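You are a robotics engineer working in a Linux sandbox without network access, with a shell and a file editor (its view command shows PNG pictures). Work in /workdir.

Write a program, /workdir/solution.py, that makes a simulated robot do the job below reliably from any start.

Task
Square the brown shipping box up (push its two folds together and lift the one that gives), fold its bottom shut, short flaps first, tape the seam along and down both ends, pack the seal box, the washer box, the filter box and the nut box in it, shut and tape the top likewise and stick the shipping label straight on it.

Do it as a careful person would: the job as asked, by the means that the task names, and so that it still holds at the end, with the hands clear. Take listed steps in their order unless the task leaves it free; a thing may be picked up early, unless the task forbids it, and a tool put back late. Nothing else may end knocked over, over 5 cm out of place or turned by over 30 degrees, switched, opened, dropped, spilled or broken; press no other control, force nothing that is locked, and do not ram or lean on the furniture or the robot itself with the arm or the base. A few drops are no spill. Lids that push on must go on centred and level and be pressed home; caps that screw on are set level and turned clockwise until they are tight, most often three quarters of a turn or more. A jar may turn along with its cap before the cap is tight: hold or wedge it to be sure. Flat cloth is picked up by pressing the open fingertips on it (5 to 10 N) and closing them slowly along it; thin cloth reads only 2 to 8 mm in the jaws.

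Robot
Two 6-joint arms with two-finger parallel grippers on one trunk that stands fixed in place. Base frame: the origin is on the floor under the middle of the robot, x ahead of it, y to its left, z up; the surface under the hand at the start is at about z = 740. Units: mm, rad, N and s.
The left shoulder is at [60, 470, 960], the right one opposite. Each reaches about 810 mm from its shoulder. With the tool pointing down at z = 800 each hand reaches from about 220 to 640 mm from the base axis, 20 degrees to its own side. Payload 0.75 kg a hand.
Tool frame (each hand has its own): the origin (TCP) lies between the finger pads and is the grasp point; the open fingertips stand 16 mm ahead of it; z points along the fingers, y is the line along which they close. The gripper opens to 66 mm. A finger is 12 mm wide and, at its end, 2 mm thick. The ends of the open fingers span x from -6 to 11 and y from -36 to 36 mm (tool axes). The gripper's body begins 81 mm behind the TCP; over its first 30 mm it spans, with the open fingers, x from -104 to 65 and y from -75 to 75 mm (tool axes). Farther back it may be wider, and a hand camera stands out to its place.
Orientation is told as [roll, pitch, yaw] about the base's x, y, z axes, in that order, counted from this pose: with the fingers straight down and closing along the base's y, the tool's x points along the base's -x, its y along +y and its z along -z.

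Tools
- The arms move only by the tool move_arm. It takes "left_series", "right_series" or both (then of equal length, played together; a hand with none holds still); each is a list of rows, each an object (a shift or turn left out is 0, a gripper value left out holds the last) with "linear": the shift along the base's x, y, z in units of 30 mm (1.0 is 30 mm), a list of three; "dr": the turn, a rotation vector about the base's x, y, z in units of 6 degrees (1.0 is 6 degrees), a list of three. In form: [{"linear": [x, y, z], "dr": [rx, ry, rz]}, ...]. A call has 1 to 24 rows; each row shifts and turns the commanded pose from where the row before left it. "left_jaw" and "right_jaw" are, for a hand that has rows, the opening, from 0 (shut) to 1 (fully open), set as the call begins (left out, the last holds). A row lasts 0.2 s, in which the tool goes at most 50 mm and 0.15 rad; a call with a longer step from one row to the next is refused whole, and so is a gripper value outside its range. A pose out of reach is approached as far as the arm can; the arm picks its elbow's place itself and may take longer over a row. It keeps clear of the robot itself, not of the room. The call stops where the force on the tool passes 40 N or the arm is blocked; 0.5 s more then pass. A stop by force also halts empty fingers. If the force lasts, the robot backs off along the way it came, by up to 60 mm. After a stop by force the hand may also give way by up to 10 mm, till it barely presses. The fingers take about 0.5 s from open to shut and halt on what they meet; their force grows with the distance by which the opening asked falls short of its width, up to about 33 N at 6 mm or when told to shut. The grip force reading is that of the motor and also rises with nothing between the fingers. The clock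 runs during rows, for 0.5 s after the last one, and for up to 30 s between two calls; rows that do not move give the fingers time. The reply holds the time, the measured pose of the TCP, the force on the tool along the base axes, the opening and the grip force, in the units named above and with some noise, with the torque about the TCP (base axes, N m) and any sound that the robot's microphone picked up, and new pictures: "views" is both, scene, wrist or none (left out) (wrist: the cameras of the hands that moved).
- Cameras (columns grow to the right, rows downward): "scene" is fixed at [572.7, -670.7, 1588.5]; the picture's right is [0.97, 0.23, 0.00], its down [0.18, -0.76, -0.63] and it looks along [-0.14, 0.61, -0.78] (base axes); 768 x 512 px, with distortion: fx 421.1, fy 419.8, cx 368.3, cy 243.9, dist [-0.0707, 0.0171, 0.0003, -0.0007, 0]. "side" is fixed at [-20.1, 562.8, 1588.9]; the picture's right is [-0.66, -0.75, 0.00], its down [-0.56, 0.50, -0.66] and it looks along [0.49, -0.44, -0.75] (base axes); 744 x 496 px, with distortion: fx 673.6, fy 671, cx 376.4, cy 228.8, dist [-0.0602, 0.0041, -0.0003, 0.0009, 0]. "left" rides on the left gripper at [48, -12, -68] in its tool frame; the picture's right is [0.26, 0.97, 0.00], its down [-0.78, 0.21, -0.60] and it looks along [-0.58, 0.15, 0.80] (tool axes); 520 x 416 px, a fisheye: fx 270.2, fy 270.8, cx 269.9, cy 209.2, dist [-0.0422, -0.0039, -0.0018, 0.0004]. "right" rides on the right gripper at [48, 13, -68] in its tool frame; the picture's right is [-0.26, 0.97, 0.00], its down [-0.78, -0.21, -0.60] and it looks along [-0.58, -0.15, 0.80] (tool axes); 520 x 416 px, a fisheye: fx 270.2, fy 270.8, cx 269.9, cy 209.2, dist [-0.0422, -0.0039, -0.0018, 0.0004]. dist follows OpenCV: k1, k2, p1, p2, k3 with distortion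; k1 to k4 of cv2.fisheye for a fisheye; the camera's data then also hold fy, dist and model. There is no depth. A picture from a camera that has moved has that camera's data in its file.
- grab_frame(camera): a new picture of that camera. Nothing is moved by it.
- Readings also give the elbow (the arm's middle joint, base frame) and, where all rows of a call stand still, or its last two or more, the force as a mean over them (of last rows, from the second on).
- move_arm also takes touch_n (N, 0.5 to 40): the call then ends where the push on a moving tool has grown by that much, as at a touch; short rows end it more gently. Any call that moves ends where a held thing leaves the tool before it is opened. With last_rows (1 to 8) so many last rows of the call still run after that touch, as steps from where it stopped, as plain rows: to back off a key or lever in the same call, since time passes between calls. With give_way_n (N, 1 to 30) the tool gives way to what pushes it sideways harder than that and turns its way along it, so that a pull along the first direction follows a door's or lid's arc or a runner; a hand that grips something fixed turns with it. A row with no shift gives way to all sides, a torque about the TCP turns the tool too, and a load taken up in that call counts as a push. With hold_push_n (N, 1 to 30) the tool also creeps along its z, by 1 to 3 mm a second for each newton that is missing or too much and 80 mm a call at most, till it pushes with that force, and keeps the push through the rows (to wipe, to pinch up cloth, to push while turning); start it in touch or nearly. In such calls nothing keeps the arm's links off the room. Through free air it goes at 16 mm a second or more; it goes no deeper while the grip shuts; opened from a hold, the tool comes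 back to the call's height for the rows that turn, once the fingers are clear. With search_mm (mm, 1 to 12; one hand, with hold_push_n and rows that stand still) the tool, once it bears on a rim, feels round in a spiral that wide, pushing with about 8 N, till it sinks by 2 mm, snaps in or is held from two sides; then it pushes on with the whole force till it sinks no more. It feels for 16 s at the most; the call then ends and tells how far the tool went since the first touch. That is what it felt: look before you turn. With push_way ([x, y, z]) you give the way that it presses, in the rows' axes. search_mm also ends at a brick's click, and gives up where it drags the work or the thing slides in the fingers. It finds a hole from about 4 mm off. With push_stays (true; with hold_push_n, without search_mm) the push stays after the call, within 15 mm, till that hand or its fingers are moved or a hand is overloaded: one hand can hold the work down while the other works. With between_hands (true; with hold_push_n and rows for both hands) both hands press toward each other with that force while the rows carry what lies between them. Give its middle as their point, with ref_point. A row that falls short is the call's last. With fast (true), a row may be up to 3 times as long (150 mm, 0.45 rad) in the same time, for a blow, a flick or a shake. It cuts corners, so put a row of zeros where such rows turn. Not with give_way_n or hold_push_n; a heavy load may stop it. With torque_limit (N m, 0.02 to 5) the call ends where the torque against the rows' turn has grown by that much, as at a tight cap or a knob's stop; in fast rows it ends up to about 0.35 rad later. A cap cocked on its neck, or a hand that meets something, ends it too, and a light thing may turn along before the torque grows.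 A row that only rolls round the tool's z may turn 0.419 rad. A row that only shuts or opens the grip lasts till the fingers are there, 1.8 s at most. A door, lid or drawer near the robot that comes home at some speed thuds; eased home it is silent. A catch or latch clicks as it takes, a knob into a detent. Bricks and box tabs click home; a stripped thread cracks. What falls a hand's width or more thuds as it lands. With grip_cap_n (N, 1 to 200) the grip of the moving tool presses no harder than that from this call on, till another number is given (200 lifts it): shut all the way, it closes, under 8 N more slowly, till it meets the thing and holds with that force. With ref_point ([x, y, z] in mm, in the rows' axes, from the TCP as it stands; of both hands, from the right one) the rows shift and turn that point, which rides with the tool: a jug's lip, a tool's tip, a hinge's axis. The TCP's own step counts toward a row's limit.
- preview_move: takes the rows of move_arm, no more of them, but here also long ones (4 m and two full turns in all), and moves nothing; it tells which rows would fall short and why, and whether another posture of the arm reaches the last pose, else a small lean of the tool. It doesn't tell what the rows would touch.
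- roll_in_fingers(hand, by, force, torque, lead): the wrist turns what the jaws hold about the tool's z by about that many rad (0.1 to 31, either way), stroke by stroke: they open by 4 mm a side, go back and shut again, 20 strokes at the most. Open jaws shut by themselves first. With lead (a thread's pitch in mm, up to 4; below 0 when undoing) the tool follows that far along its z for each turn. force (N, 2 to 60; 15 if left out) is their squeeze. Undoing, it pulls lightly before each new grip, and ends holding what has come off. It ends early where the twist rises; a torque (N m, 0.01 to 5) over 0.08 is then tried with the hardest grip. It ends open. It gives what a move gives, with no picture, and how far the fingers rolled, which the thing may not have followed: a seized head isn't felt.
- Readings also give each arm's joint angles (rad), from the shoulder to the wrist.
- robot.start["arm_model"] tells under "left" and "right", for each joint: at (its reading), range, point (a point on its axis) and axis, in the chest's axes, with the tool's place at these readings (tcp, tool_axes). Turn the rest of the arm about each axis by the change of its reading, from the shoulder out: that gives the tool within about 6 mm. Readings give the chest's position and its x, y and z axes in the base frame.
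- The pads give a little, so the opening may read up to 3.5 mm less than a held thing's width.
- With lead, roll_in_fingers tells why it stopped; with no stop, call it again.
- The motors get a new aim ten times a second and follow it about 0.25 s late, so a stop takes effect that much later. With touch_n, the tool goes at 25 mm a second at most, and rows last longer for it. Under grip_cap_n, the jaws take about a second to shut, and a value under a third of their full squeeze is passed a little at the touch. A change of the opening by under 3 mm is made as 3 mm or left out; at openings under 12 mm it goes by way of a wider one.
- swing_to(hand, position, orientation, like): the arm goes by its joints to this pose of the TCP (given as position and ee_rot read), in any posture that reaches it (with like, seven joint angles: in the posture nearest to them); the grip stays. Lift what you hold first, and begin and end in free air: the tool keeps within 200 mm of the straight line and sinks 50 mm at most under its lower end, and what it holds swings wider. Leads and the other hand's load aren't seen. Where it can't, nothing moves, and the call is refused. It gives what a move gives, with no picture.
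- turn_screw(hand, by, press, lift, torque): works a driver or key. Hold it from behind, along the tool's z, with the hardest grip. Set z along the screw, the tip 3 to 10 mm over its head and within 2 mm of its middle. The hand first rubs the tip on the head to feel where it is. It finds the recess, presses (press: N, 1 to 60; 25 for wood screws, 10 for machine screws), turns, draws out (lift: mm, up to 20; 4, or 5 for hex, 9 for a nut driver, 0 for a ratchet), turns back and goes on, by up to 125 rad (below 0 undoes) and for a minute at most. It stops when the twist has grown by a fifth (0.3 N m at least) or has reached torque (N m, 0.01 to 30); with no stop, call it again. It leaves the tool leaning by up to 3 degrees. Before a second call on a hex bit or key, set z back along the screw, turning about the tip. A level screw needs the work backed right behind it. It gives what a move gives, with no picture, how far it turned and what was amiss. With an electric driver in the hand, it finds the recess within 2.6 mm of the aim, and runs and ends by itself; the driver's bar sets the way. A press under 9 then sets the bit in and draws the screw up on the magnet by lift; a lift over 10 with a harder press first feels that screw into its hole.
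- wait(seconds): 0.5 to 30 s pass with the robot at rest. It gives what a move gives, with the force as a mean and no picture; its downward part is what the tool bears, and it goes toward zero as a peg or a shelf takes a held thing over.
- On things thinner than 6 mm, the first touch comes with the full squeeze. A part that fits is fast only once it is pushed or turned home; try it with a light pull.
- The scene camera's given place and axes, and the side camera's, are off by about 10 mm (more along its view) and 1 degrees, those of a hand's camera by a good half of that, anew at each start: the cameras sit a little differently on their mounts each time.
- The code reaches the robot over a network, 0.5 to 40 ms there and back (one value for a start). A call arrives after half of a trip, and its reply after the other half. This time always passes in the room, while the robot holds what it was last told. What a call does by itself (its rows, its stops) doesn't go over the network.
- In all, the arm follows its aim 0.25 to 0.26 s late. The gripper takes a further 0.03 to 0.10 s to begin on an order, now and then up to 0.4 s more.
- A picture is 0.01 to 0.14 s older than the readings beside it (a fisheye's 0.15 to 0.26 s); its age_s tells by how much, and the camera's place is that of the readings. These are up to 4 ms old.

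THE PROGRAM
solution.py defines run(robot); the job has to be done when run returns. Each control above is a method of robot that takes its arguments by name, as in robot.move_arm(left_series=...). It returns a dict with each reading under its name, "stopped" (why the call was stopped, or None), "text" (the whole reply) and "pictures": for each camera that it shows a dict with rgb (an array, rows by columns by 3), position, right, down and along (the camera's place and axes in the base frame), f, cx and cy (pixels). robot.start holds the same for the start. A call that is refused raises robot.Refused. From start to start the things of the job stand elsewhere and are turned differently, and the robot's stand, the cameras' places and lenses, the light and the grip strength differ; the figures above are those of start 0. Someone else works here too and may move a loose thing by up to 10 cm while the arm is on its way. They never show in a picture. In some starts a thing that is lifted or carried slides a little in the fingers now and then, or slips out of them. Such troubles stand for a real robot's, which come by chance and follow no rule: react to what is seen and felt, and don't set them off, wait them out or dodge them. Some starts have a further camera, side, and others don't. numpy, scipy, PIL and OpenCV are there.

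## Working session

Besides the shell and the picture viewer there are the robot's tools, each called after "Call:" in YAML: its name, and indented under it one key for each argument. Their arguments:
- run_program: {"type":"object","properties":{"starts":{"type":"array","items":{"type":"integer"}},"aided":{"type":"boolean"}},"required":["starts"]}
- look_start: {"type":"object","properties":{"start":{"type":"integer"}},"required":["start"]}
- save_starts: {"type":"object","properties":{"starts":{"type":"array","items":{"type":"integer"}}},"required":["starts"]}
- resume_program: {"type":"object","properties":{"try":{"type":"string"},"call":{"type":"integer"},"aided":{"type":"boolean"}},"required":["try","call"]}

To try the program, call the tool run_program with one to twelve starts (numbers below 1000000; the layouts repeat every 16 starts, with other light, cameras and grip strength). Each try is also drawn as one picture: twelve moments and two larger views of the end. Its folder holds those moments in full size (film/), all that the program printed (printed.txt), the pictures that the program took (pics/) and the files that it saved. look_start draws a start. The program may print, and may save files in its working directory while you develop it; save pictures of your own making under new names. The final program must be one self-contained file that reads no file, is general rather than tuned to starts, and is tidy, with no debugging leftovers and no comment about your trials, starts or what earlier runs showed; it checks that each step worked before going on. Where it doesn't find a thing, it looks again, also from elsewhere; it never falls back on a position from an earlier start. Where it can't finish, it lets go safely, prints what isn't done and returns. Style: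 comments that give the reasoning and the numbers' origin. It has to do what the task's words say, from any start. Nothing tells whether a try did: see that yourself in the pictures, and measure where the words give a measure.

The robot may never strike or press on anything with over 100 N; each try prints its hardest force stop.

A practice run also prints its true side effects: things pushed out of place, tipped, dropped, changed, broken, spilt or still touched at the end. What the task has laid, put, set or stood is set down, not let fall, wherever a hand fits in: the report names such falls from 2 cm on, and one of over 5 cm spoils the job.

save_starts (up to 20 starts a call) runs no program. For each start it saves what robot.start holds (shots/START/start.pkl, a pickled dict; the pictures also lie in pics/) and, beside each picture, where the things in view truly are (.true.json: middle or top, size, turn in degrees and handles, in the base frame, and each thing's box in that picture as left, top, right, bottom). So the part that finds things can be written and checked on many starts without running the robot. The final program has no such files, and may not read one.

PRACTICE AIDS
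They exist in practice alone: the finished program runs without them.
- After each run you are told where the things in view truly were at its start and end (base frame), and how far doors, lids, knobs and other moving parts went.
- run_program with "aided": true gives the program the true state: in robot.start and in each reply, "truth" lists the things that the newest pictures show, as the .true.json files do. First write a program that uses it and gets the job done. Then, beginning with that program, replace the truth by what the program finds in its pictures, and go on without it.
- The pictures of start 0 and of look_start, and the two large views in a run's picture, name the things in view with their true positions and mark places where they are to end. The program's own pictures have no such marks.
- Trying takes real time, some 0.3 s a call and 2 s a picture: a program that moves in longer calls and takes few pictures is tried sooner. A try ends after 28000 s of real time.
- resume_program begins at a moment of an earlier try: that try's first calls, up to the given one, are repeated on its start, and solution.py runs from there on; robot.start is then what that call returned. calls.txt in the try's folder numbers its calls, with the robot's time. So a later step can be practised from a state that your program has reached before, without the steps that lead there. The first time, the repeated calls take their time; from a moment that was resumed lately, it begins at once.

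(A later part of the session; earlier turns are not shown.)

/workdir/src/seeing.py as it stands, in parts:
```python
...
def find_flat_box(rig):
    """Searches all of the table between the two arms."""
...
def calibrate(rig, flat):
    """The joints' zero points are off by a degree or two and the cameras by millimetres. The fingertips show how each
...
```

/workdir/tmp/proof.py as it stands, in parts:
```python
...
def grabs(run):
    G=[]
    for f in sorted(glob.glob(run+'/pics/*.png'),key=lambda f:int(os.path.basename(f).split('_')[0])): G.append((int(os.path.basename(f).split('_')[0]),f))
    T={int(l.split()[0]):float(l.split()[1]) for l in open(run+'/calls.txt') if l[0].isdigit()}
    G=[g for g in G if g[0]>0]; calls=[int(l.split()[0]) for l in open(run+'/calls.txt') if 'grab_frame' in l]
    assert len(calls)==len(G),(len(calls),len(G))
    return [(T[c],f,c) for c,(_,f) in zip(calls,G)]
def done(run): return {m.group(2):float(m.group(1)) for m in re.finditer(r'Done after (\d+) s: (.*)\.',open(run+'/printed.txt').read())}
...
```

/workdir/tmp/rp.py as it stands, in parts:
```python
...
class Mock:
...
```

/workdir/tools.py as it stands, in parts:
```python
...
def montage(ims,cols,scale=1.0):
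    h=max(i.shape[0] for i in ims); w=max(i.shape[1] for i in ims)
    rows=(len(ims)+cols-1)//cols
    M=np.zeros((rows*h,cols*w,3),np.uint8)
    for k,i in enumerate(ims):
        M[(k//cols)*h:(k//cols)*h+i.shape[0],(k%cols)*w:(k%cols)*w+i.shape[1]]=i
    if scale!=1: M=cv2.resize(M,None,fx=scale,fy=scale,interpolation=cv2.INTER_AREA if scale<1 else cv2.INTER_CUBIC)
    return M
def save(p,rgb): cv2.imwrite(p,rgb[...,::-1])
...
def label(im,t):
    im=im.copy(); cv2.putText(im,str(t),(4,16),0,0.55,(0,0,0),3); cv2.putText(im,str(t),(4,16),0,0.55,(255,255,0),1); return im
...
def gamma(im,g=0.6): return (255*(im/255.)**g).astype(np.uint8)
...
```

```bash
cd /workdir && cmp solution.py tmp/sol_v4.py && echo v4; ls runs/110_start528 runs/110_start528/pics | head -60; tail -70 runs/110_start536/calls.txt | cut -c1-150; cat tmp/pk.py
```

```text
v4
runs/110_start528:
calls.txt
film
film.png
pics
printed.txt
solution.py

runs/110_start528/pics:
000_left.json
000_left.png
000_right.json
000_right.png
000_scene.json
000_scene.png
000_side.json
000_side.png
003_left.json
003_left.png
004_right.json
004_right.png
008_left.json
008_left.png
009_right.json
009_right.png
013_left.json
013_left.png
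014_right.json
014_right.png
017_left.json
017_left.png
018_right.json
018_right.png
022_left.json
022_left.png
023_right.json
023_right.png
027_left.json
027_left.png
028_right.json
028_right.png
032_left.json
032_left.png
033_right.json
033_right.png
036_left.json
036_left.png
037_right.json
037_right.png
041_left.json
041_left.png
042_right.json
042_right.png
046_left.json
046_left.png
047_right.json
047_right.png
051_left.json
051_left.png
052_right.json
735 993.3 s move_arm
736 995.6 s move_arm
737 996.6 s wait
738 996.6 s grab_frame
739 996.7 s grab_frame
740 998.6 s move_arm
741 999.6 s wait
742 999.6 s grab_frame
743 1001.4 s move_arm
744 1002.4 s wait
745 1002.4 s grab_frame
746 1002.4 s grab_frame
747 1004.1 s move_arm
748 1005.1 s wait
749 1005.1 s grab_frame
750 1005.1 s grab_frame
751 1008.4 s move_arm
752 1009.4 s wait
753 1009.4 s grab_frame
754 1010.8 s move_arm
755 1011.8 s wait
756 1011.8 s grab_frame
757 1013.7 s move_arm
758 1014.7 s wait
759 1014.7 s grab_frame
760 1016.3 s move_arm
761 1017.3 s wait
762 1017.3 s grab_frame
763 1018.4 s move_arm
764 1019.3 s move_arm
765 1021.7 s move_arm
766 1022.7 s wait
767 1022.7 s grab_frame
768 1022.7 s grab_frame
769 1024.4 s move_arm
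770 1025.4 s wait
771 1025.4 s grab_frame
772 1025.4 s grab_frame
773 1027.1 s move_arm
774 1028.1 s wait
775 1028.1 s grab_frame
776 1029.9 s move_arm
777 1030.9 s wait
778 1030.9 s grab_frame
779 1030.9 s grab_frame
780 1033.4 s move_arm
781 1034.4 s wait
782 1034.4 s grab_frame
783 1035.8 s move_arm
784 1036.8 s wait
785 1036.8 s grab_frame
786 1038.5 s move_arm
787 1039.5 s wait
788 1039.5 s grab_frame
789 1041.1 s move_arm
790 1042.1 s wait
791 1042.1 s grab_frame
792 1043.3 s move_arm
793 1044.2 s move_arm
794 1046.5 s move_arm
795 1047.5 s wait
796 1047.5 s grab_frame
797 1047.5 s grab_frame
798 1049.4 s move_arm
799 1050.4 s wait
800 1050.4 s grab_frame
801 1051.6 s move_arm
802 1052.5 s move_arm
803 1053.4 s move_arm
804 1056.3 s move_arm
import sys
sys.path.insert(0,'/workdir/tmp')
from proof import *
ims=[]
for a in sys.argv[3:]:
    r,cs=a.split(':'); G={c:f for t,f,c in grabs(glob.glob('/workdir/runs/*'+r)[-1] if '_' not in r else '/workdir/runs/'+r)}
    ims+=[label(cv2.resize(gamma(cv2.imread(G[int(c)])[...,::-1],0.7),None,fx=float(sys.argv[1]),fy=float(sys.argv[1]),interpolation=cv2.INTER_AREA),r[-3:]+':'+c) for c in cs.split(',')]
save('/workdir/tmp/v.png',montage(ims,int(sys.argv[2])))
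```

```bash
cd /workdir && cat src/vision.py && cat tmp/unused.py | head -5
```

```text
from geo import *

# ---- Fitting shapes to pictures ----

CORNERS = np.array([(x, y, z) for x in (-1, 1) for y in (-1, 1) for z in (-1, 1)], float)


def ramp(value, low, high):
    return np.clip((value - low) / (high - low), 0, 1)


def sample(image, uv):
    uv = uv.astype(np.float32)
    return cv2.remap(image, uv[..., 0], uv[..., 1], cv2.INTER_LINEAR)


class View(Camera):
    """A picture with the colour measures that tell the things apart. They use the logarithms of red and of blue over
    green, which do not change with brightness: brown board has about (0.2, -0.36), white (0, -0.07), and the green
    table less red than either. `slack` says how far (mm, degrees) the camera may be from its given place."""

    def __init__(self, pic, slack, cast=(0.0, 0.0)):
        super().__init__(pic)
        self.pic = pic
        self.slack = np.repeat([slack[0], np.radians(slack[1])], 3)
        self.image = cv2.GaussianBlur(self.rgb.astype(np.float32), (0, 0), 0.8)
        r, g, b = np.moveaxis(np.log(self.image + 6), -1, 0)
        self.red, self.blue = r - g - cast[0], b - g - cast[1]
        self.light = self.image.max(-1)
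        # What is dark and grey may be a finger, which hides what is behind it.
        self.known = np.maximum(ramp(self.light, 40, 75), ramp(np.abs(r - b), 0.15, 0.3) * ramp(self.light, 12, 25))

    def showing(self, rgb, slack):
        return View(dict(self.pic, rgb=rgb), slack)

    def cardboard(self):
        return ramp(self.red - self.blue, 0.18, 0.32) * ramp(self.red, -0.02, 0.06) * ramp(self.red, 0.75, 0.55)

    def warm(self):
        """The orange tape and the gun's red."""
        return ramp(self.red - self.blue, 0.68, 0.85)

    def coloured(self, hue, least=0.4):
        """Colour of a hue, given as the logarithms of red and of blue over green, at more than `least` of its strength."""
        along = (self.red * hue[0] + self.blue * hue[1]) / (hue @ hue)
        across = np.abs(self.red * hue[1] - self.blue * hue[0]) / (hue @ hue)
        return ramp(along, least, least + 0.15) * ramp(across / np.maximum(along, 0.1), 0.5, 0.35)

    def white(self):
        grey = ramp(np.abs(self.red - 0.03), 0.15, 0.09) * ramp(np.abs(self.blue + 0.07), 0.22, 0.15)
        return grey * ramp(self.light, 90, 135)

    def table(self):
        return ramp(self.red, -0.05, -0.1) * ramp(self.blue, 0.1, 0.03) * self.known


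class Slabs:
    """Cuboids, for any number of hypotheses at once: middles (n, k, 3), axes (n, k, 3, 3), half sizes (k, 3)."""

    def __init__(self, p, R, half):
        self.p, self.R, self.half = p, R, np.asarray(half, float)

    def moved(self, p, R):
        return Slabs(p[:, None] + np.einsum('nij,nkj->nki', R, self.p), R[:, None] @ self.R, self.half)

    def points(self, index, local):
        return self.p[:, index] + np.einsum('nmij,mj->nmi', self.R[:, index], local)

    def cast(self, eye, rays):
        """Distance along each ray to the first cuboid, and the normal of the face met."""
        o = np.einsum('kij,ki->kj', self.R[0], eye - self.p[0])[:, None]
        d = rays @ self.R[0] + 1e-9
        a, b = (-self.half[:, None] - o) / d, (self.half[:, None] - o) / d
        enter = np.minimum(a, b)
        t = enter.max(-1)
        t[(t > np.maximum(a, b).min(-1)) | (t < 0)] = 1e6
        k, n = t.argmin(0), np.arange(len(rays))
        return t[k, n], self.R[0][k, :, enter[k, n].argmax(-1)]

    def outline(self, eye, spacing, margin):
        """Points of the edges that show from `eye`: cuboid, place in it, outward direction, and whether the edge
        stands against the background."""
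        index, local, along = [], [], []
        for k, half in enumerate(self.half):
            o = (eye - self.p[0, k]) @ self.R[0, k]
            for i, j, l in ((0, 1, 2), (1, 2, 0), (2, 0, 1)):
                n = int(2 * half[i] / spacing)
                for a, b in ((1, 1), (1, -1), (-1, 1), (-1, -1)):
                    if n and (a * o[j] > half[j]) != (b * o[l] > half[l]):
                        q = np.empty((n, 3))
                        q[:, i], q[:, j], q[:, l] = (2 * np.arange(n) + 1 - n) / n * half[i], a * half[j], b * half[l]
                        index += [k] * n
                        local.append(q)
                        along += [self.R[0, k, :, i]] * n
        index, local = np.array(index), np.vstack(local)
        ray = self.points(index, local)[0] - eye
        far = np.linalg.norm(ray, axis=1)
        ray /= far[:, None]
        out = np.cross(ray, along)
        out *= (np.sign((out * (eye - self.p[0, index])).sum(1)) / (np.linalg.norm(out, axis=1) + 1e-9))[:, None]
        near, inner = self.cast(eye, ray - out * (0.3 / far)[:, None])
        beyond, outer = self.cast(eye, ray + out * np.maximum(margin, 4.0 / far)[:, None])
        rim = beyond > 1e5
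        step = (beyond > far + 12) | (np.abs((inner * outer).sum(1)) < 0.8)
        keep = (near > far - 3) & (beyond > far - 12) & (rim | step)
        return index[keep], local[keep], out[keep], rim[keep]


class Wire(Slabs):
    """Edges of one rigid thing given point by point: places, directions along the edge, and directions out of it."""

    def __init__(self, p, R, local, along, out):
        self.p, self.R, self.local, self.along, self.out = p[:, None], R[:, None], local, along, out

    def outline(self, eye, spacing, margin):
        index = np.zeros(len(self.local), int)
        out = np.cross(self.points(index, self.local)[0] - eye, self.along @ self.R[0, 0].T)
        out *= (np.sign((out * (self.out @ self.R[0, 0].T)).sum(1)) / np.linalg.norm(out, axis=1))[:, None]
        return index, self.local, out, index == 0


def strokes(lines, spacing):
    """Points, directions and outward directions of (start, end, outward) lines, as Wire takes them."""
    rows = []
    for start, end, out in lines:
        start, end = vec(*start), vec(*end)
        n = max(1, int(np.linalg.norm(end - start) / spacing))
        rows += [(start + (end - start) * (i + 0.5) / n, unit(end - start), out) for i in range(n)]
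    return np.array(rows, float).transpose(1, 0, 2)


def find_edges(view, paint, uv, normal, rim, reach):
    """Along each normal, the offset of the likeliest edge and how far to trust it."""
    steps = np.arange(-reach - 4, reach + 5)
    line = uv[:, None] + steps[:, None] * normal[:, None]
    colour, own, known = sample(view.image, line), sample(paint, line), sample(view.known, line)
    change = np.linalg.norm(colour[:, 2:] - colour[:, :-2], axis=-1) / (np.linalg.norm(colour[:, 1:-1], axis=-1) + 30)
    before = np.maximum(own[:, :-8], own[:, 2:-6])
    after, seen = np.minimum(own[:, 8:], own[:, 6:-2]), np.maximum(known[:, 8:], known[:, 6:-2])
    gate = np.where(rim[:, None], before * (1 - after) * seen, 0.5 * own[:, :-8] * own[:, 8:])
    peak = (change[:, 3:-3] >= change[:, 2:-4]) & (change[:, 3:-3] >= change[:, 4:-2])
    trust = gate * ramp(change[:, 3:-3], 0.03, 0.12) * peak
    best = (trust * np.exp(-(steps[4:-4] / reach) ** 2)).argmax(1)
    n = np.arange(len(uv))
    a, b, c = (change[n, best + k] for k in (2, 3, 4))
    return best - reach + np.clip(0.5 * (a - c) / (a - 2 * b + c - 1e-9), -0.5, 0.5), trust[n, best], known[:, reach + 4]


def corrected(pose, error):
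    return Pose(pose.p + error[:3], from_rotvec(error[3:]) @ pose.R)


class Fit:
    """Fits a shape's edges to pictures by damped least squares. The cameras' places are let go as well, within
    their slack. `spread` says how far each value may lie from `guess`; 0 holds it. Edges are sought within each of the
    `reaches` (pixels) in turn. `quality` is the share of the outline in view that has been found."""

    def __init__(self, views, paints, shape, guess, spread, start=None, reaches=(16, 10, 6, 4, 3), spacing=10.0):
        guess, spread = np.array(guess, float), np.array(spread, float)
        free = np.flatnonzero(spread)
        self.x = np.array(guess if start is None else start, float)
        self.errors = np.zeros((len(views), 6))
        prior = np.concatenate([spread[free]] + [view.slack for view in views]) ** -2.0
        for reach in reaches:
            for _ in range(2):
                J, r, w, self.support = self._linearise(views, paints, shape, free, reach, spacing)
                off = np.r_[(self.x - guess)[free], self.errors.ravel()]
                step = np.zeros(len(prior))
                for scale in (0.6, 0.35, 0.2):
                    # Neighbouring points err together, so each counts as if it were good to 2 pixels only.
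                    weight = w / 4 / (1 + ((r - J @ step) / max(0.8, scale * reach)) ** 2) ** 2
                    H = J.T @ (J * weight[:, None]) + np.diag(prior)
                    step = np.linalg.solve(H, J.T @ (weight * r) - prior * off)
                self.x[free] += step[:len(free)]
                self.errors += step[len(free):].reshape(-1, 6)
        self.information = H
        self.found = sum(good for good, _ in self.support)
        self.quality = self.found / (sum(expected for _, expected in self.support) + 5)
        self.poses = [corrected(view.pose, e) for view, e in zip(views, self.errors)]

    def _linearise(self, views, paints, shape, free, reach, spacing):
        trials = np.tile(self.x, (len(free) + 1, 1))
        trials[np.arange(1, len(trials)), free] += 0.01
        body = shape(trials)
        rows, offsets, weights, support = [], [], [], []
        self.marks = []  # dev
        for v, (view, paint) in enumerate(zip(views, paints)):
            pose = corrected(view.pose, self.errors[v])
            index, local, out, rim = body.outline(pose.p, spacing, 2 / view.f[0])
            points = body.points(index, local)
            uv = view.project(points[0], pose)
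            slope = np.stack([view.project(points[0] + 0.01 * axis, pose) - uv for axis in np.eye(3)], -1) * 100
            tangent = np.einsum('mij,mj->mi', slope, np.cross(out, points[0] - pose.p))
            normal = tangent[:, ::-1] * [1, -1] / (np.linalg.norm(tangent, axis=1, keepdims=True) + 1e-9)
            pull = np.einsum('mi,mij->mj', normal, slope)
            sign = np.sign((pull * out).sum(1))[:, None]
            normal, pull = normal * sign, pull * sign
            offset, trust, known = find_edges(view, paint, uv, normal, rim, reach)
            J = np.zeros((len(uv), len(free) + 6 * len(views)))
            J[:, :len(free)] = np.einsum('nmi,mi->mn', points[1:] - points[0], pull) * 100
            J[:, len(free) + 6 * v:][:, :6] = np.hstack([-pull, np.cross(pull, points[0] - pose.p)])
            rows.append(J)
            offsets.append(offset)
            weights.append(trust)
            good = (trust > 0.2) & (np.abs(offset) < 2)
            support.append((int((good & rim).sum()), int((rim & (good | (known > 0.7))).sum())))
            self.marks.append((uv, rim, good, trust))  # dev
        return np.vstack(rows), np.concatenate(offsets), np.concatenate(weights), support


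def likeliest(views, paints, shape, guess, span):
    """Coarse search within `span` of the guess for the values that put most of the shape on its own colour."""
    maps = [cv2.GaussianBlur(paint - (1 - paint) * view.known, (0, 0), 3) for view, paint in zip(views, paints)]
    half = shape(np.array([guess], float)).half
    index = np.repeat(np.arange(len(half)), 9)
    local = (np.vstack([CORNERS, np.zeros(3)]) * 0.85 * half[:, None]).reshape(-1, 3)
    random = np.random.default_rng(0)
    trials = guess + random.uniform(-1, 1, (1200, len(guess))) * span
    for scatter in (0.15, 0.07, 0.03, 0.0):
        points = shape(trials).points(index, local)
        score = sum(sample(evidence, view.project(points)).mean(1) for view, evidence in zip(views, maps))
        best = trials[np.argsort(-score)[:12]]
        trials = np.vstack([best, np.repeat(best, 25, 0) + random.normal(0, scatter, (300, len(guess))) * span])
    return best[0]


def best_of(fits):
    return max(fits, key=lambda fit: fit.quality * fit.found)


def locate(views, paints, shape, guesses, spread, span, enough=0.85, spacing=10.0):
    """Fits the shape as it is expected and, while too few of its edges are found, where a search puts it."""
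    fits = []
    for search in (False, True):
        for guess in guesses:
            start = likeliest(views, paints, shape, np.array(guess, float), np.array(span)) if search else guess
            fits.append(Fit(views, paints, shape, start, spread, spacing=spacing))
            if fits[-1].quality >= enough:
                return fits[-1]
    return best_of(fits)


def best_match(view, centre, reach, half, layers, parts, rate, yaws):
    """Lays a level rectangle of half sizes `half` everywhere within `reach` of the centre and at all the yaws.
    The parts are regions in or around it, as functions of the place (-1 to 1), and `rate` scores the means of the
    picture's layers over them. Returns the highest score and its pose."""
    pitch = 3.0 if reach < 200 else 4.5
    x, y = np.meshgrid(*[np.arange(-reach - 80, reach + 80, pitch)] * 2)
    points = centre + np.stack([x, y, 0 * x], -1)
    plan = sample(layers.astype(np.float32), view.project(points))
    size = int(1.3 * np.hypot(*half) / pitch)
    kx, ky = np.meshgrid(*[pitch * np.arange(-size, size + 1)] * 2)
    best = (-1.0, None)
    for yaw in yaws:
        c, s = heading(yaw)[:2]
        masks = [part((c * kx + s * ky) / half[0], (c * ky - s * kx) / half[1]).astype(np.float32) for part in parts]
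        score = rate(*[cv2.filter2D(plan, -1, mask / mask.sum()) for mask in masks])
        score[np.maximum(np.abs(x), np.abs(y)) > reach] = 0
        k = np.unravel_index(score.argmax(), score.shape)
        if score[k] > best[0]:
            best = (score[k], Pose(points[k], turn(Z, yaw)))
    return best


def inside(u, v):
    return np.maximum(np.abs(u), np.abs(v)) < 1


def border(u, v):
    return inside(u / 1.25, v / 1.25) & ~inside(u, v)
import ast,builtins,collections,sys
src=open('/workdir/built.py').read(); T=ast.parse(src)
loads=collections.Counter(); attrs=collections.Counter()
for n in ast.walk(T):
    if isinstance(n,ast.Name) and isinstance(n.ctx,ast.Load): loads[n.id]+=1
```

```bash
cd /workdir && cat > tmp/c528.py <<'EOF'
import sys; sys.path.insert(0,"/workdir/tmp")
from rp import *
import seeing
class V(QRig):
    def note(s,*a): print(*a)
    def seen(s,w,v,f): print(w,np.round(f.x,1),round(f.quality,2),f.support)
F=seeing.Fit
class G(F):
    def __init__(s,*a,**k):
        super().__init__(*a,**k); print('   fit q %.2f'%s.quality,s.support,np.round(s.errors[0,:3]),np.round(np.degrees(s.errors[0,3:]),1))
seeing.Fit=G
run='/workdir/runs/'+sys.argv[1]; m=Mock(run); rig=V(m)
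for k in range(3):
    r=calibrate(rig,find_flat_box(rig)); print('->',r)
    if r is not None: break
EOF
./py tmp/c528.py 110_start528; grep grab runs/110_start528/calls.txt | head -10 | awk '{printf $1","}'; ./py tmp/pk.py 0.6 5 110_start528:$(grep grab runs/110_start528/calls.txt | head -10 | awk '{printf $1","}' | sed 's/,$//') && cp tmp/v.png tmp/va.png
for s in 536 541; do t=$(grep "tape the top" runs/110_start$s/printed.txt | awk '{print $3}'); awk -v t=$t '$2>t && /grab/ {printf $1","}' runs/110_start$s/calls.txt; echo; done
```

```text
   fit q 0.32 [(17, 125), (77, 160)] [ 2. -3. -3.] [-0.5 -0.8  1.9]
the flat box [440.3  78.7 740.  -17.7   2. ] 0.32 [(17, 125), (77, 160)]
   fit q 0.79 [(73, 113), (115, 120)] [3. 1. 7.] [-2.7 -0.2  1.3]
the flat box [442.6  72.1 740.  -12.2   2. ] 0.79 [(73, 113), (115, 120)]
   fit q 0.57 [(59, 99)] [ -4. -11.   6.] [ 2.2 -2.   3.3]
   fit q 0.91 [(126, 133)] [  8. -13.  15.] [0.5 0.2 0.8]
   fit q 0.47 [(64, 131)] [-32. -22.   7.] [ 2.7 -6.   5.8]
   fit q 0.91 [(132, 140)] [ -2. -14.  14.] [ 0.4 -0.1  0.7]
   fit q 0.35 [(38, 103)] [-19. -36. -14.] [ 1.9 -3.3  0.7]
   fit q 0.93 [(123, 127)] [-6. -5. 17.] [-0.7 -0.6  0.5]
   fit q 0.37 [(38, 99)] [ 3. -0.  3.] [-2.3 -1.3  1.6]
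   fit q 0.91 [(149, 159)] [  2. -12.  18.] [0.2 0.3 0.8]
-> None
   fit q 0.74 [(65, 113), (114, 125)] [3. 2. 7.] [-2.4 -0.   1.4]
the flat box [442.   74.9 740.  -12.3   2. ] 0.74 [(65, 113), (114, 125)]
   fit q 0.53 [(56, 100)] [-5. -8.  6.] [ 2.2 -2.1  3.2]
   fit q 0.91 [(125, 133)] [  7. -10.  16.] [0.5 0.1 0.8]
   fit q 0.50 [(67, 130)] [-33. -17.   6.] [ 2.5 -6.3  5.6]
   fit q 0.94 [(136, 140)] [ -3. -11.  14.] [ 0.4 -0.1  0.7]
   fit q 0.39 [(42, 104)] [-20. -29. -16.] [ 0.7 -3.7  0.9]
   fit q 0.93 [(123, 127)] [-6. -2. 18.] [-0.7 -0.5  0.4]
   fit q 0.34 [(43, 120)] [ -2. -15.   5.] [ 0.5 -1.9  2.1]
   fit q 0.95 [(155, 159)] [ 3. -7. 19.] [0.1 0.6 0.6]
-> None
   fit q 0.79 [(75, 113), (113, 119)] [4. 1. 7.] [-2.6  0.   1.4]
the flat box [441.9  72.7 740.  -12.2   2. ] 0.79 [(75, 113), (113, 119)]
   fit q 0.58 [(60, 98)] [ -5. -10.   5.] [ 2.1 -2.1  3.4]
   fit q 0.84 [(114, 130)] [  7. -12.  16.] [0.5 0.  1. ]
   fit q 0.53 [(71, 130)] [-34. -21.   6.] [ 2.7 -6.2  6. ]
   fit q 0.93 [(135, 140)] [ -2. -14.  14.] [ 0.4 -0.1  0.8]
   fit q 0.33 [(36, 103)] [-21. -35. -15.] [ 1.6 -3.8  1.1]
   fit q 0.94 [(124, 127)] [-6. -5. 17.] [-0.6 -0.5  0.5]
3,4,7,8,11,12,15,16,19,20,670,671,675,676,679,686,697,709,710,713,714,717,720,721,724,727,730,733,738,739,742,745,746,749,750,753,756,759,762,767,768,771,772,775,778,779,782,785,788,791,796,797,800,
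665,666,675,676,679,684,694,706,707,710,719,720,723,726,729,737,738,741,744,745,748,751,754,762,763,766,769,770,773,776,779,787,788,791,824,825,828,Traceback (most recent call last):
  File "/workdir/tmp/c528.py", line 14, in <module>
    r=calibrate(rig,find_flat_box(rig)); print('->',r)
  File "/workdir/src/seeing.py", line 108, in calibrate
    for hand, view in zip(HANDS, rig.look(*HANDS)):
                                 ~~~~~~~~^^^^^^^^
  File "/workdir/src/motion.py", line 192, in look
    self.wait(0.5)
    ~~~~~~~~~^^^^^
  File "/workdir/src/motion.py", line 188, in wait
    self.reply = self.robot.wait(seconds=seconds)
                 ~~~~~~~~~~~~~~~^^^^^^^^^^^^^^^^^
  File "/workdir/tmp/rp.py", line 22, in wait
    def wait(s,seconds): s.peek(); return s.r
                         ~~~~~~^^
  File "/workdir/tmp/rp.py", line 20, in peek
    if j==0 or s.k+1<len(s.G) and s.G[s.k+1][2]==s.G[s.k][2]+1: s.r.update(readings(s.G[s.k+j][1])[1])
                                                                                    ~~~^^^^^^^
IndexError: list index out of range
```

View /workdir/tmp/va.png

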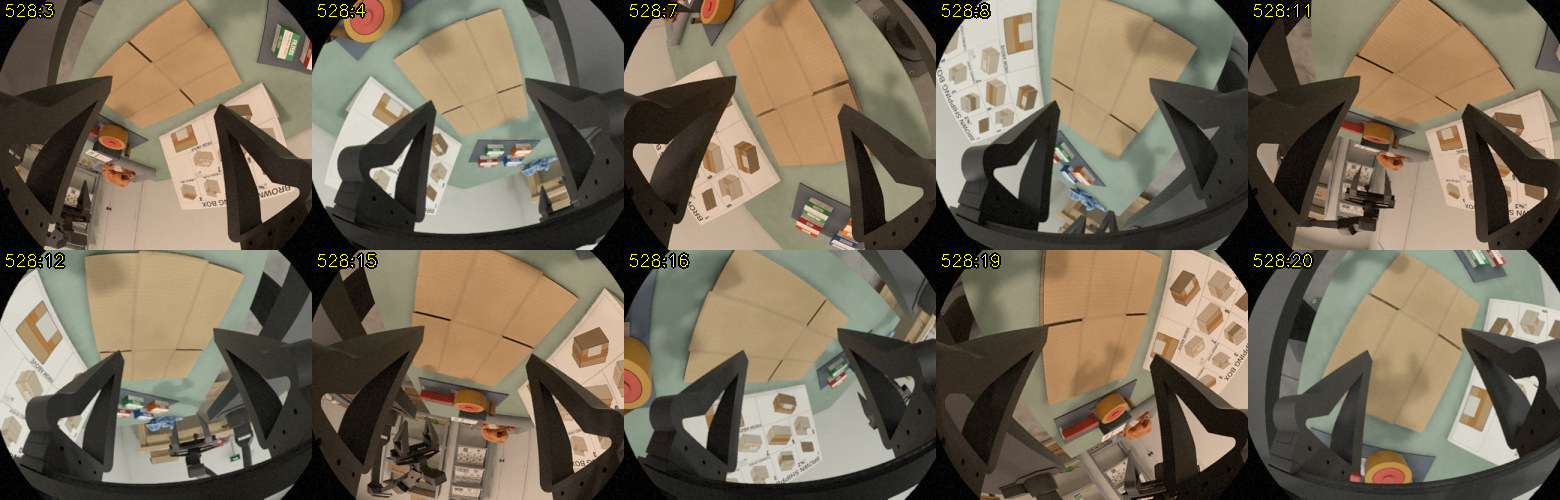

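```bash
cd /workdir && ./py tmp/pk.py 0.75 4 110_start536:679,686,697,709,710,713,717,724 110_start541:679,684,694,706,707,710,719,720,738,741,791,828 && cp tmp/v.png tmp/vb.png; sed -n '/^679 /,/^712 /p' runs/110_start536/calls.txt | cut -c1-60 | tr '\n' ';'; echo;  sed -n '/^679 /,/^712 /p' runs/110_start541/calls.txt | cut -c1-60| tr '\n' ';'
```

```text
679 923.6 s grab_frame;680 927.2 s move_arm;681 928.3 s move_arm;682 929.0 s move_arm;683 929.9 s move_arm;684 930.6 s move_arm;685 931.6 s wait;686 931.6 s grab_frame;687 933.1 s move_arm;688 933.8 s move_arm;689 935.5 s move_arm;690 938.4 s move_arm;691 943.8 s move_arm;692 949.1 s move_arm;693 950.0 s move_arm;694 950.7 s move_arm;695 951.4 s move_arm;696 952.4 s wait;697 952.4 s grab_frame;698 953.1 s move_arm;699 953.8 s move_arm;700 955.5 s move_arm;701 957.2 s move_arm;702 958.7 s move_arm;703 960.4 s move_arm;704 962.3 s move_arm;705 963.2 s move_arm;706 968.6 s move_arm;707 970.6 s move_arm;708 971.6 s wait;709 971.6 s grab_frame;710 971.6 s grab_frame;711 973.3 s move_arm;712 974.3 s wait;
679 945.2 s grab_frame;680 948.6 s move_arm;681 949.9 s move_arm;682 950.6 s move_arm;683 951.6 s wait;684 951.6 s grab_frame;685 953.2 s move_arm;686 954.9 s move_arm;687 957.8 s move_arm;688 963.1 s move_arm;689 968.7 s move_arm;690 969.6 s move_arm;691 970.3 s move_arm;692 971.1 s move_arm;693 972.1 s wait;694 972.1 s grab_frame;695 972.9 s move_arm;696 974.6 s move_arm;697 975.3 s move_arm;698 977.0 s move_arm;699 978.5 s move_arm;700 980.3 s move_arm;701 982.2 s move_arm;702 983.1 s move_arm;703 988.5 s move_arm;704 990.4 s move_arm;705 991.4 s wait;706 991.4 s grab_frame;707 991.5 s grab_frame;708 993.4 s move_arm;709 994.4 s wait;710 994.4 s grab_frame;711 996.0 s move_arm;712 997.1 s move_arm;
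```

View /workdir/tmp/vb.png

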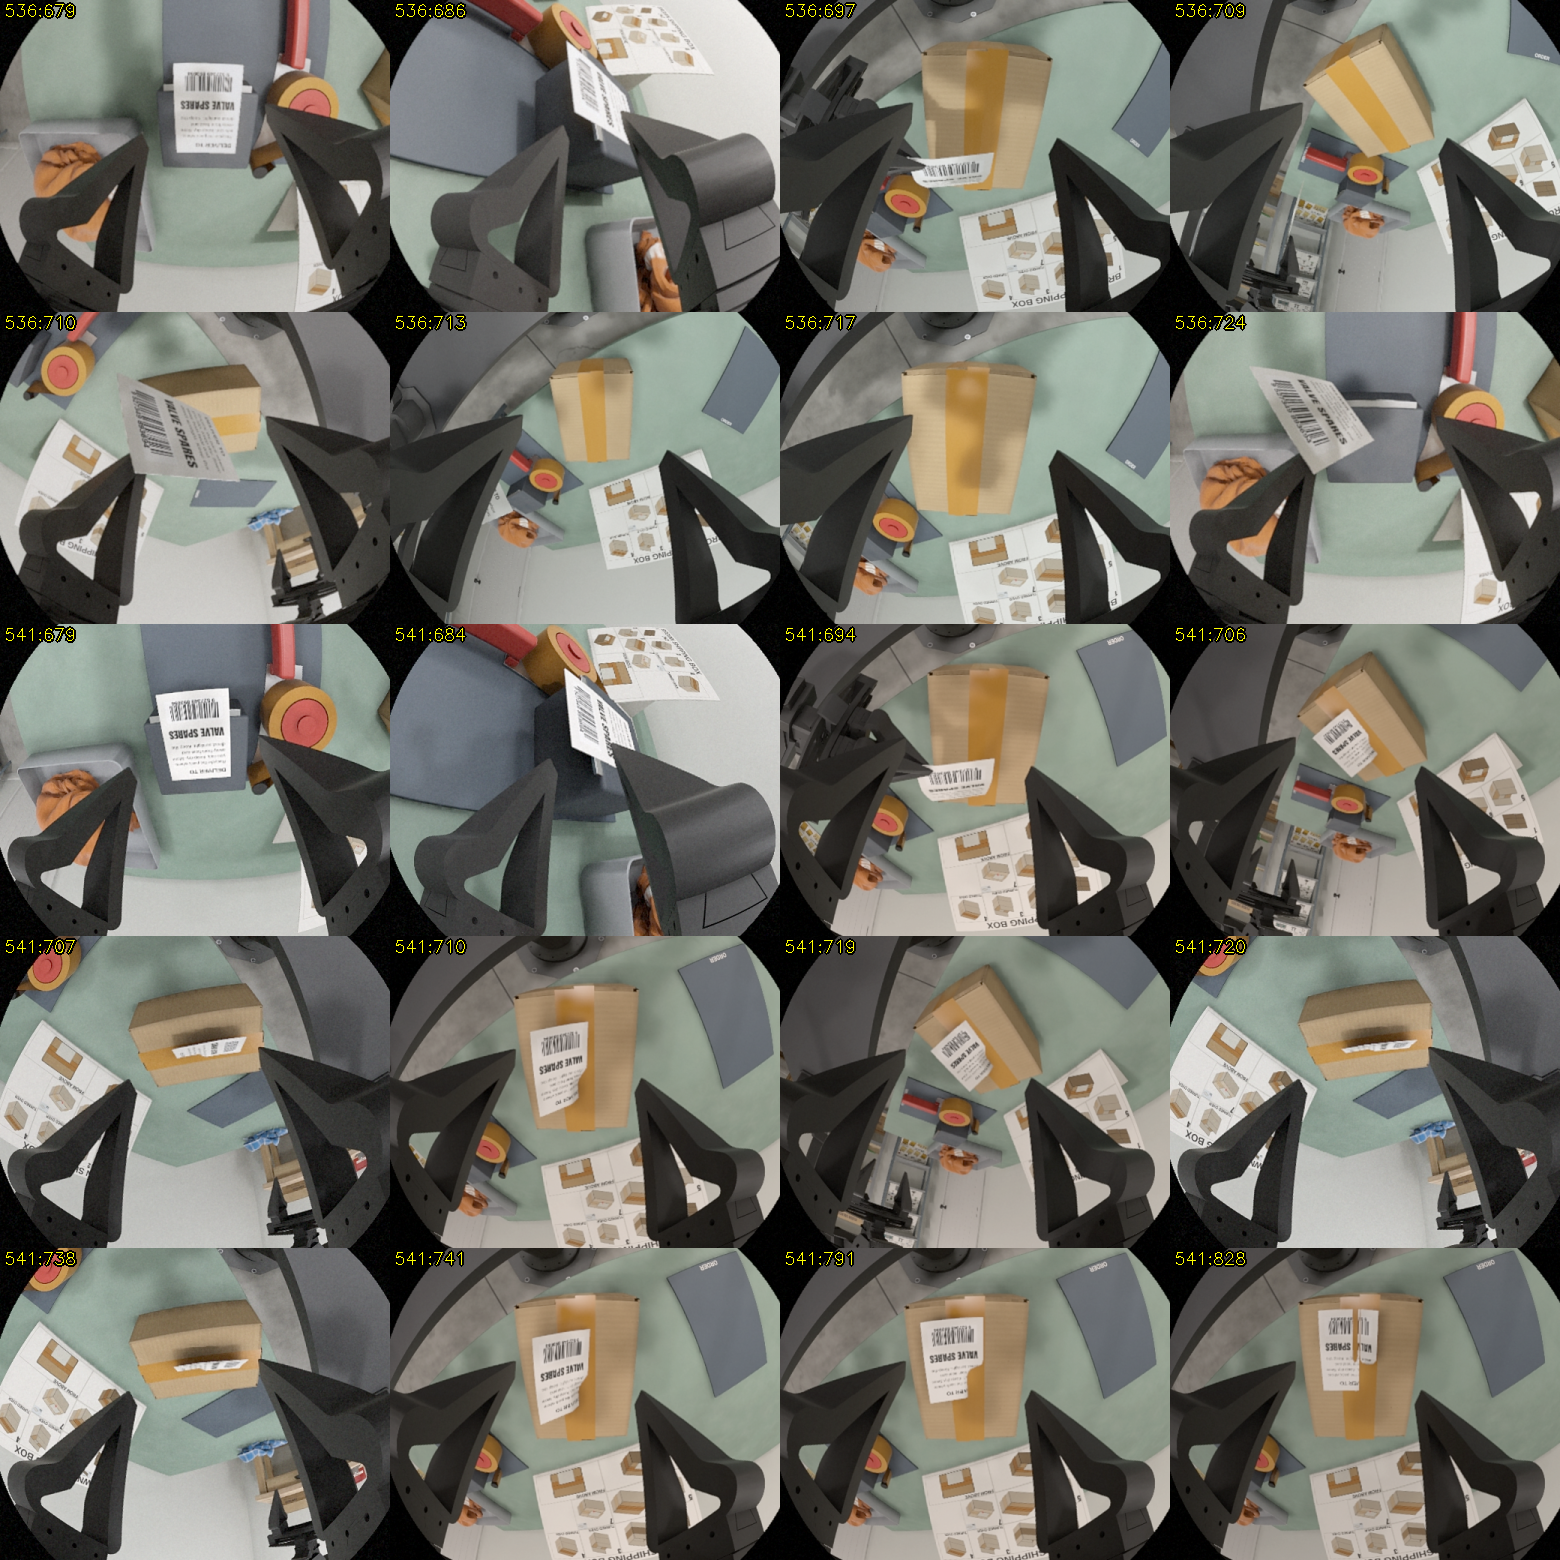

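```bash
cd /workdir && cat > tmp/lab.py <<'EOF'
import sys; sys.path.insert(0,"/workdir/tmp")
from proof import *
ims=[]
for run in sorted(glob.glob('/workdir/runs/110_*'))+sorted(glob.glob('/workdir/runs/109_*'))[:1]:
    G,D=grabs(run),done(run)
    if 'tape the top' not in D: continue
    g=[(t,f,c) for t,f,c in G if t>D['tape the top']+0.6]
    # first lone left picture after the two right ones
    k=[i for i in range(2,len(g)-3) if 'right' in os.path.basename(g[i-1][1]) and 'right' in os.path.basename(g[i-2][1]) and 'left' in os.path.basename(g[i][1]) and g[i+1][2]!=g[i][2]+1][0]
    print(run[-3:],[x[2] for x in g[k-1:k+4]])
    for (t,f,c),(x0,y0) in zip((g[k-1],g[k],g[k+3]),((150,20),(130,80),(130,30))):
        ims.append(label(gamma(cv2.imread(f)[...,::-1],0.7)[y0:y0+230,x0:x0+260].copy(),run[-3:]+':%d'%c))
save('/workdir/tmp/v.png',montage(ims,6))
EOF
./py tmp/lab.py; ls -t runs | head -40 | tr '\n' ' '; ls states | tail -20 | tr '\n' ' '; cat tmp/driver.py | head -60
```

```text
525 [659, 670, 681, 682, 685]
530 [715, 728, 743, 744, 747]
532 [785, 795, 807, 808, 811]
535 [695, 706, 721, 722, 725]
536 [686, 697, 709, 710, 713]
538 [679, 693, 704, 705, 708]
539 [702, 714, 726, 727, 730]
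540 [677, 687, 698, 699, 702]
541 [684, 694, 706, 707, 710]
542 [759, 770, 782, 783, 786]
543 [707, 718, 729, 730, 733]
402 [771, 783, 796, 797, 800]
110_start532 110_start542 110_start541 110_start530 110_start536 110_start535 110_start539 110_start543 110_start540 110_start538 110_start525 110_start528 109_start515 109_start402 109_start408 109_start519 109_start526 109_start518 109_start513 109_start517 109_start514 109_start520 109_start521 109_start525 108_start309 108_start319 108_start411 108_start402 108_start404 108_start414 108_start405 108_start415 108_start410 108_start412 108_start400 108_start408 107_start309 107_start319 107_start310 107_start305 states import sys
sys.path.insert(0,'/workdir')
from dev2 import *
def run(robot):
    drive(robot)
```

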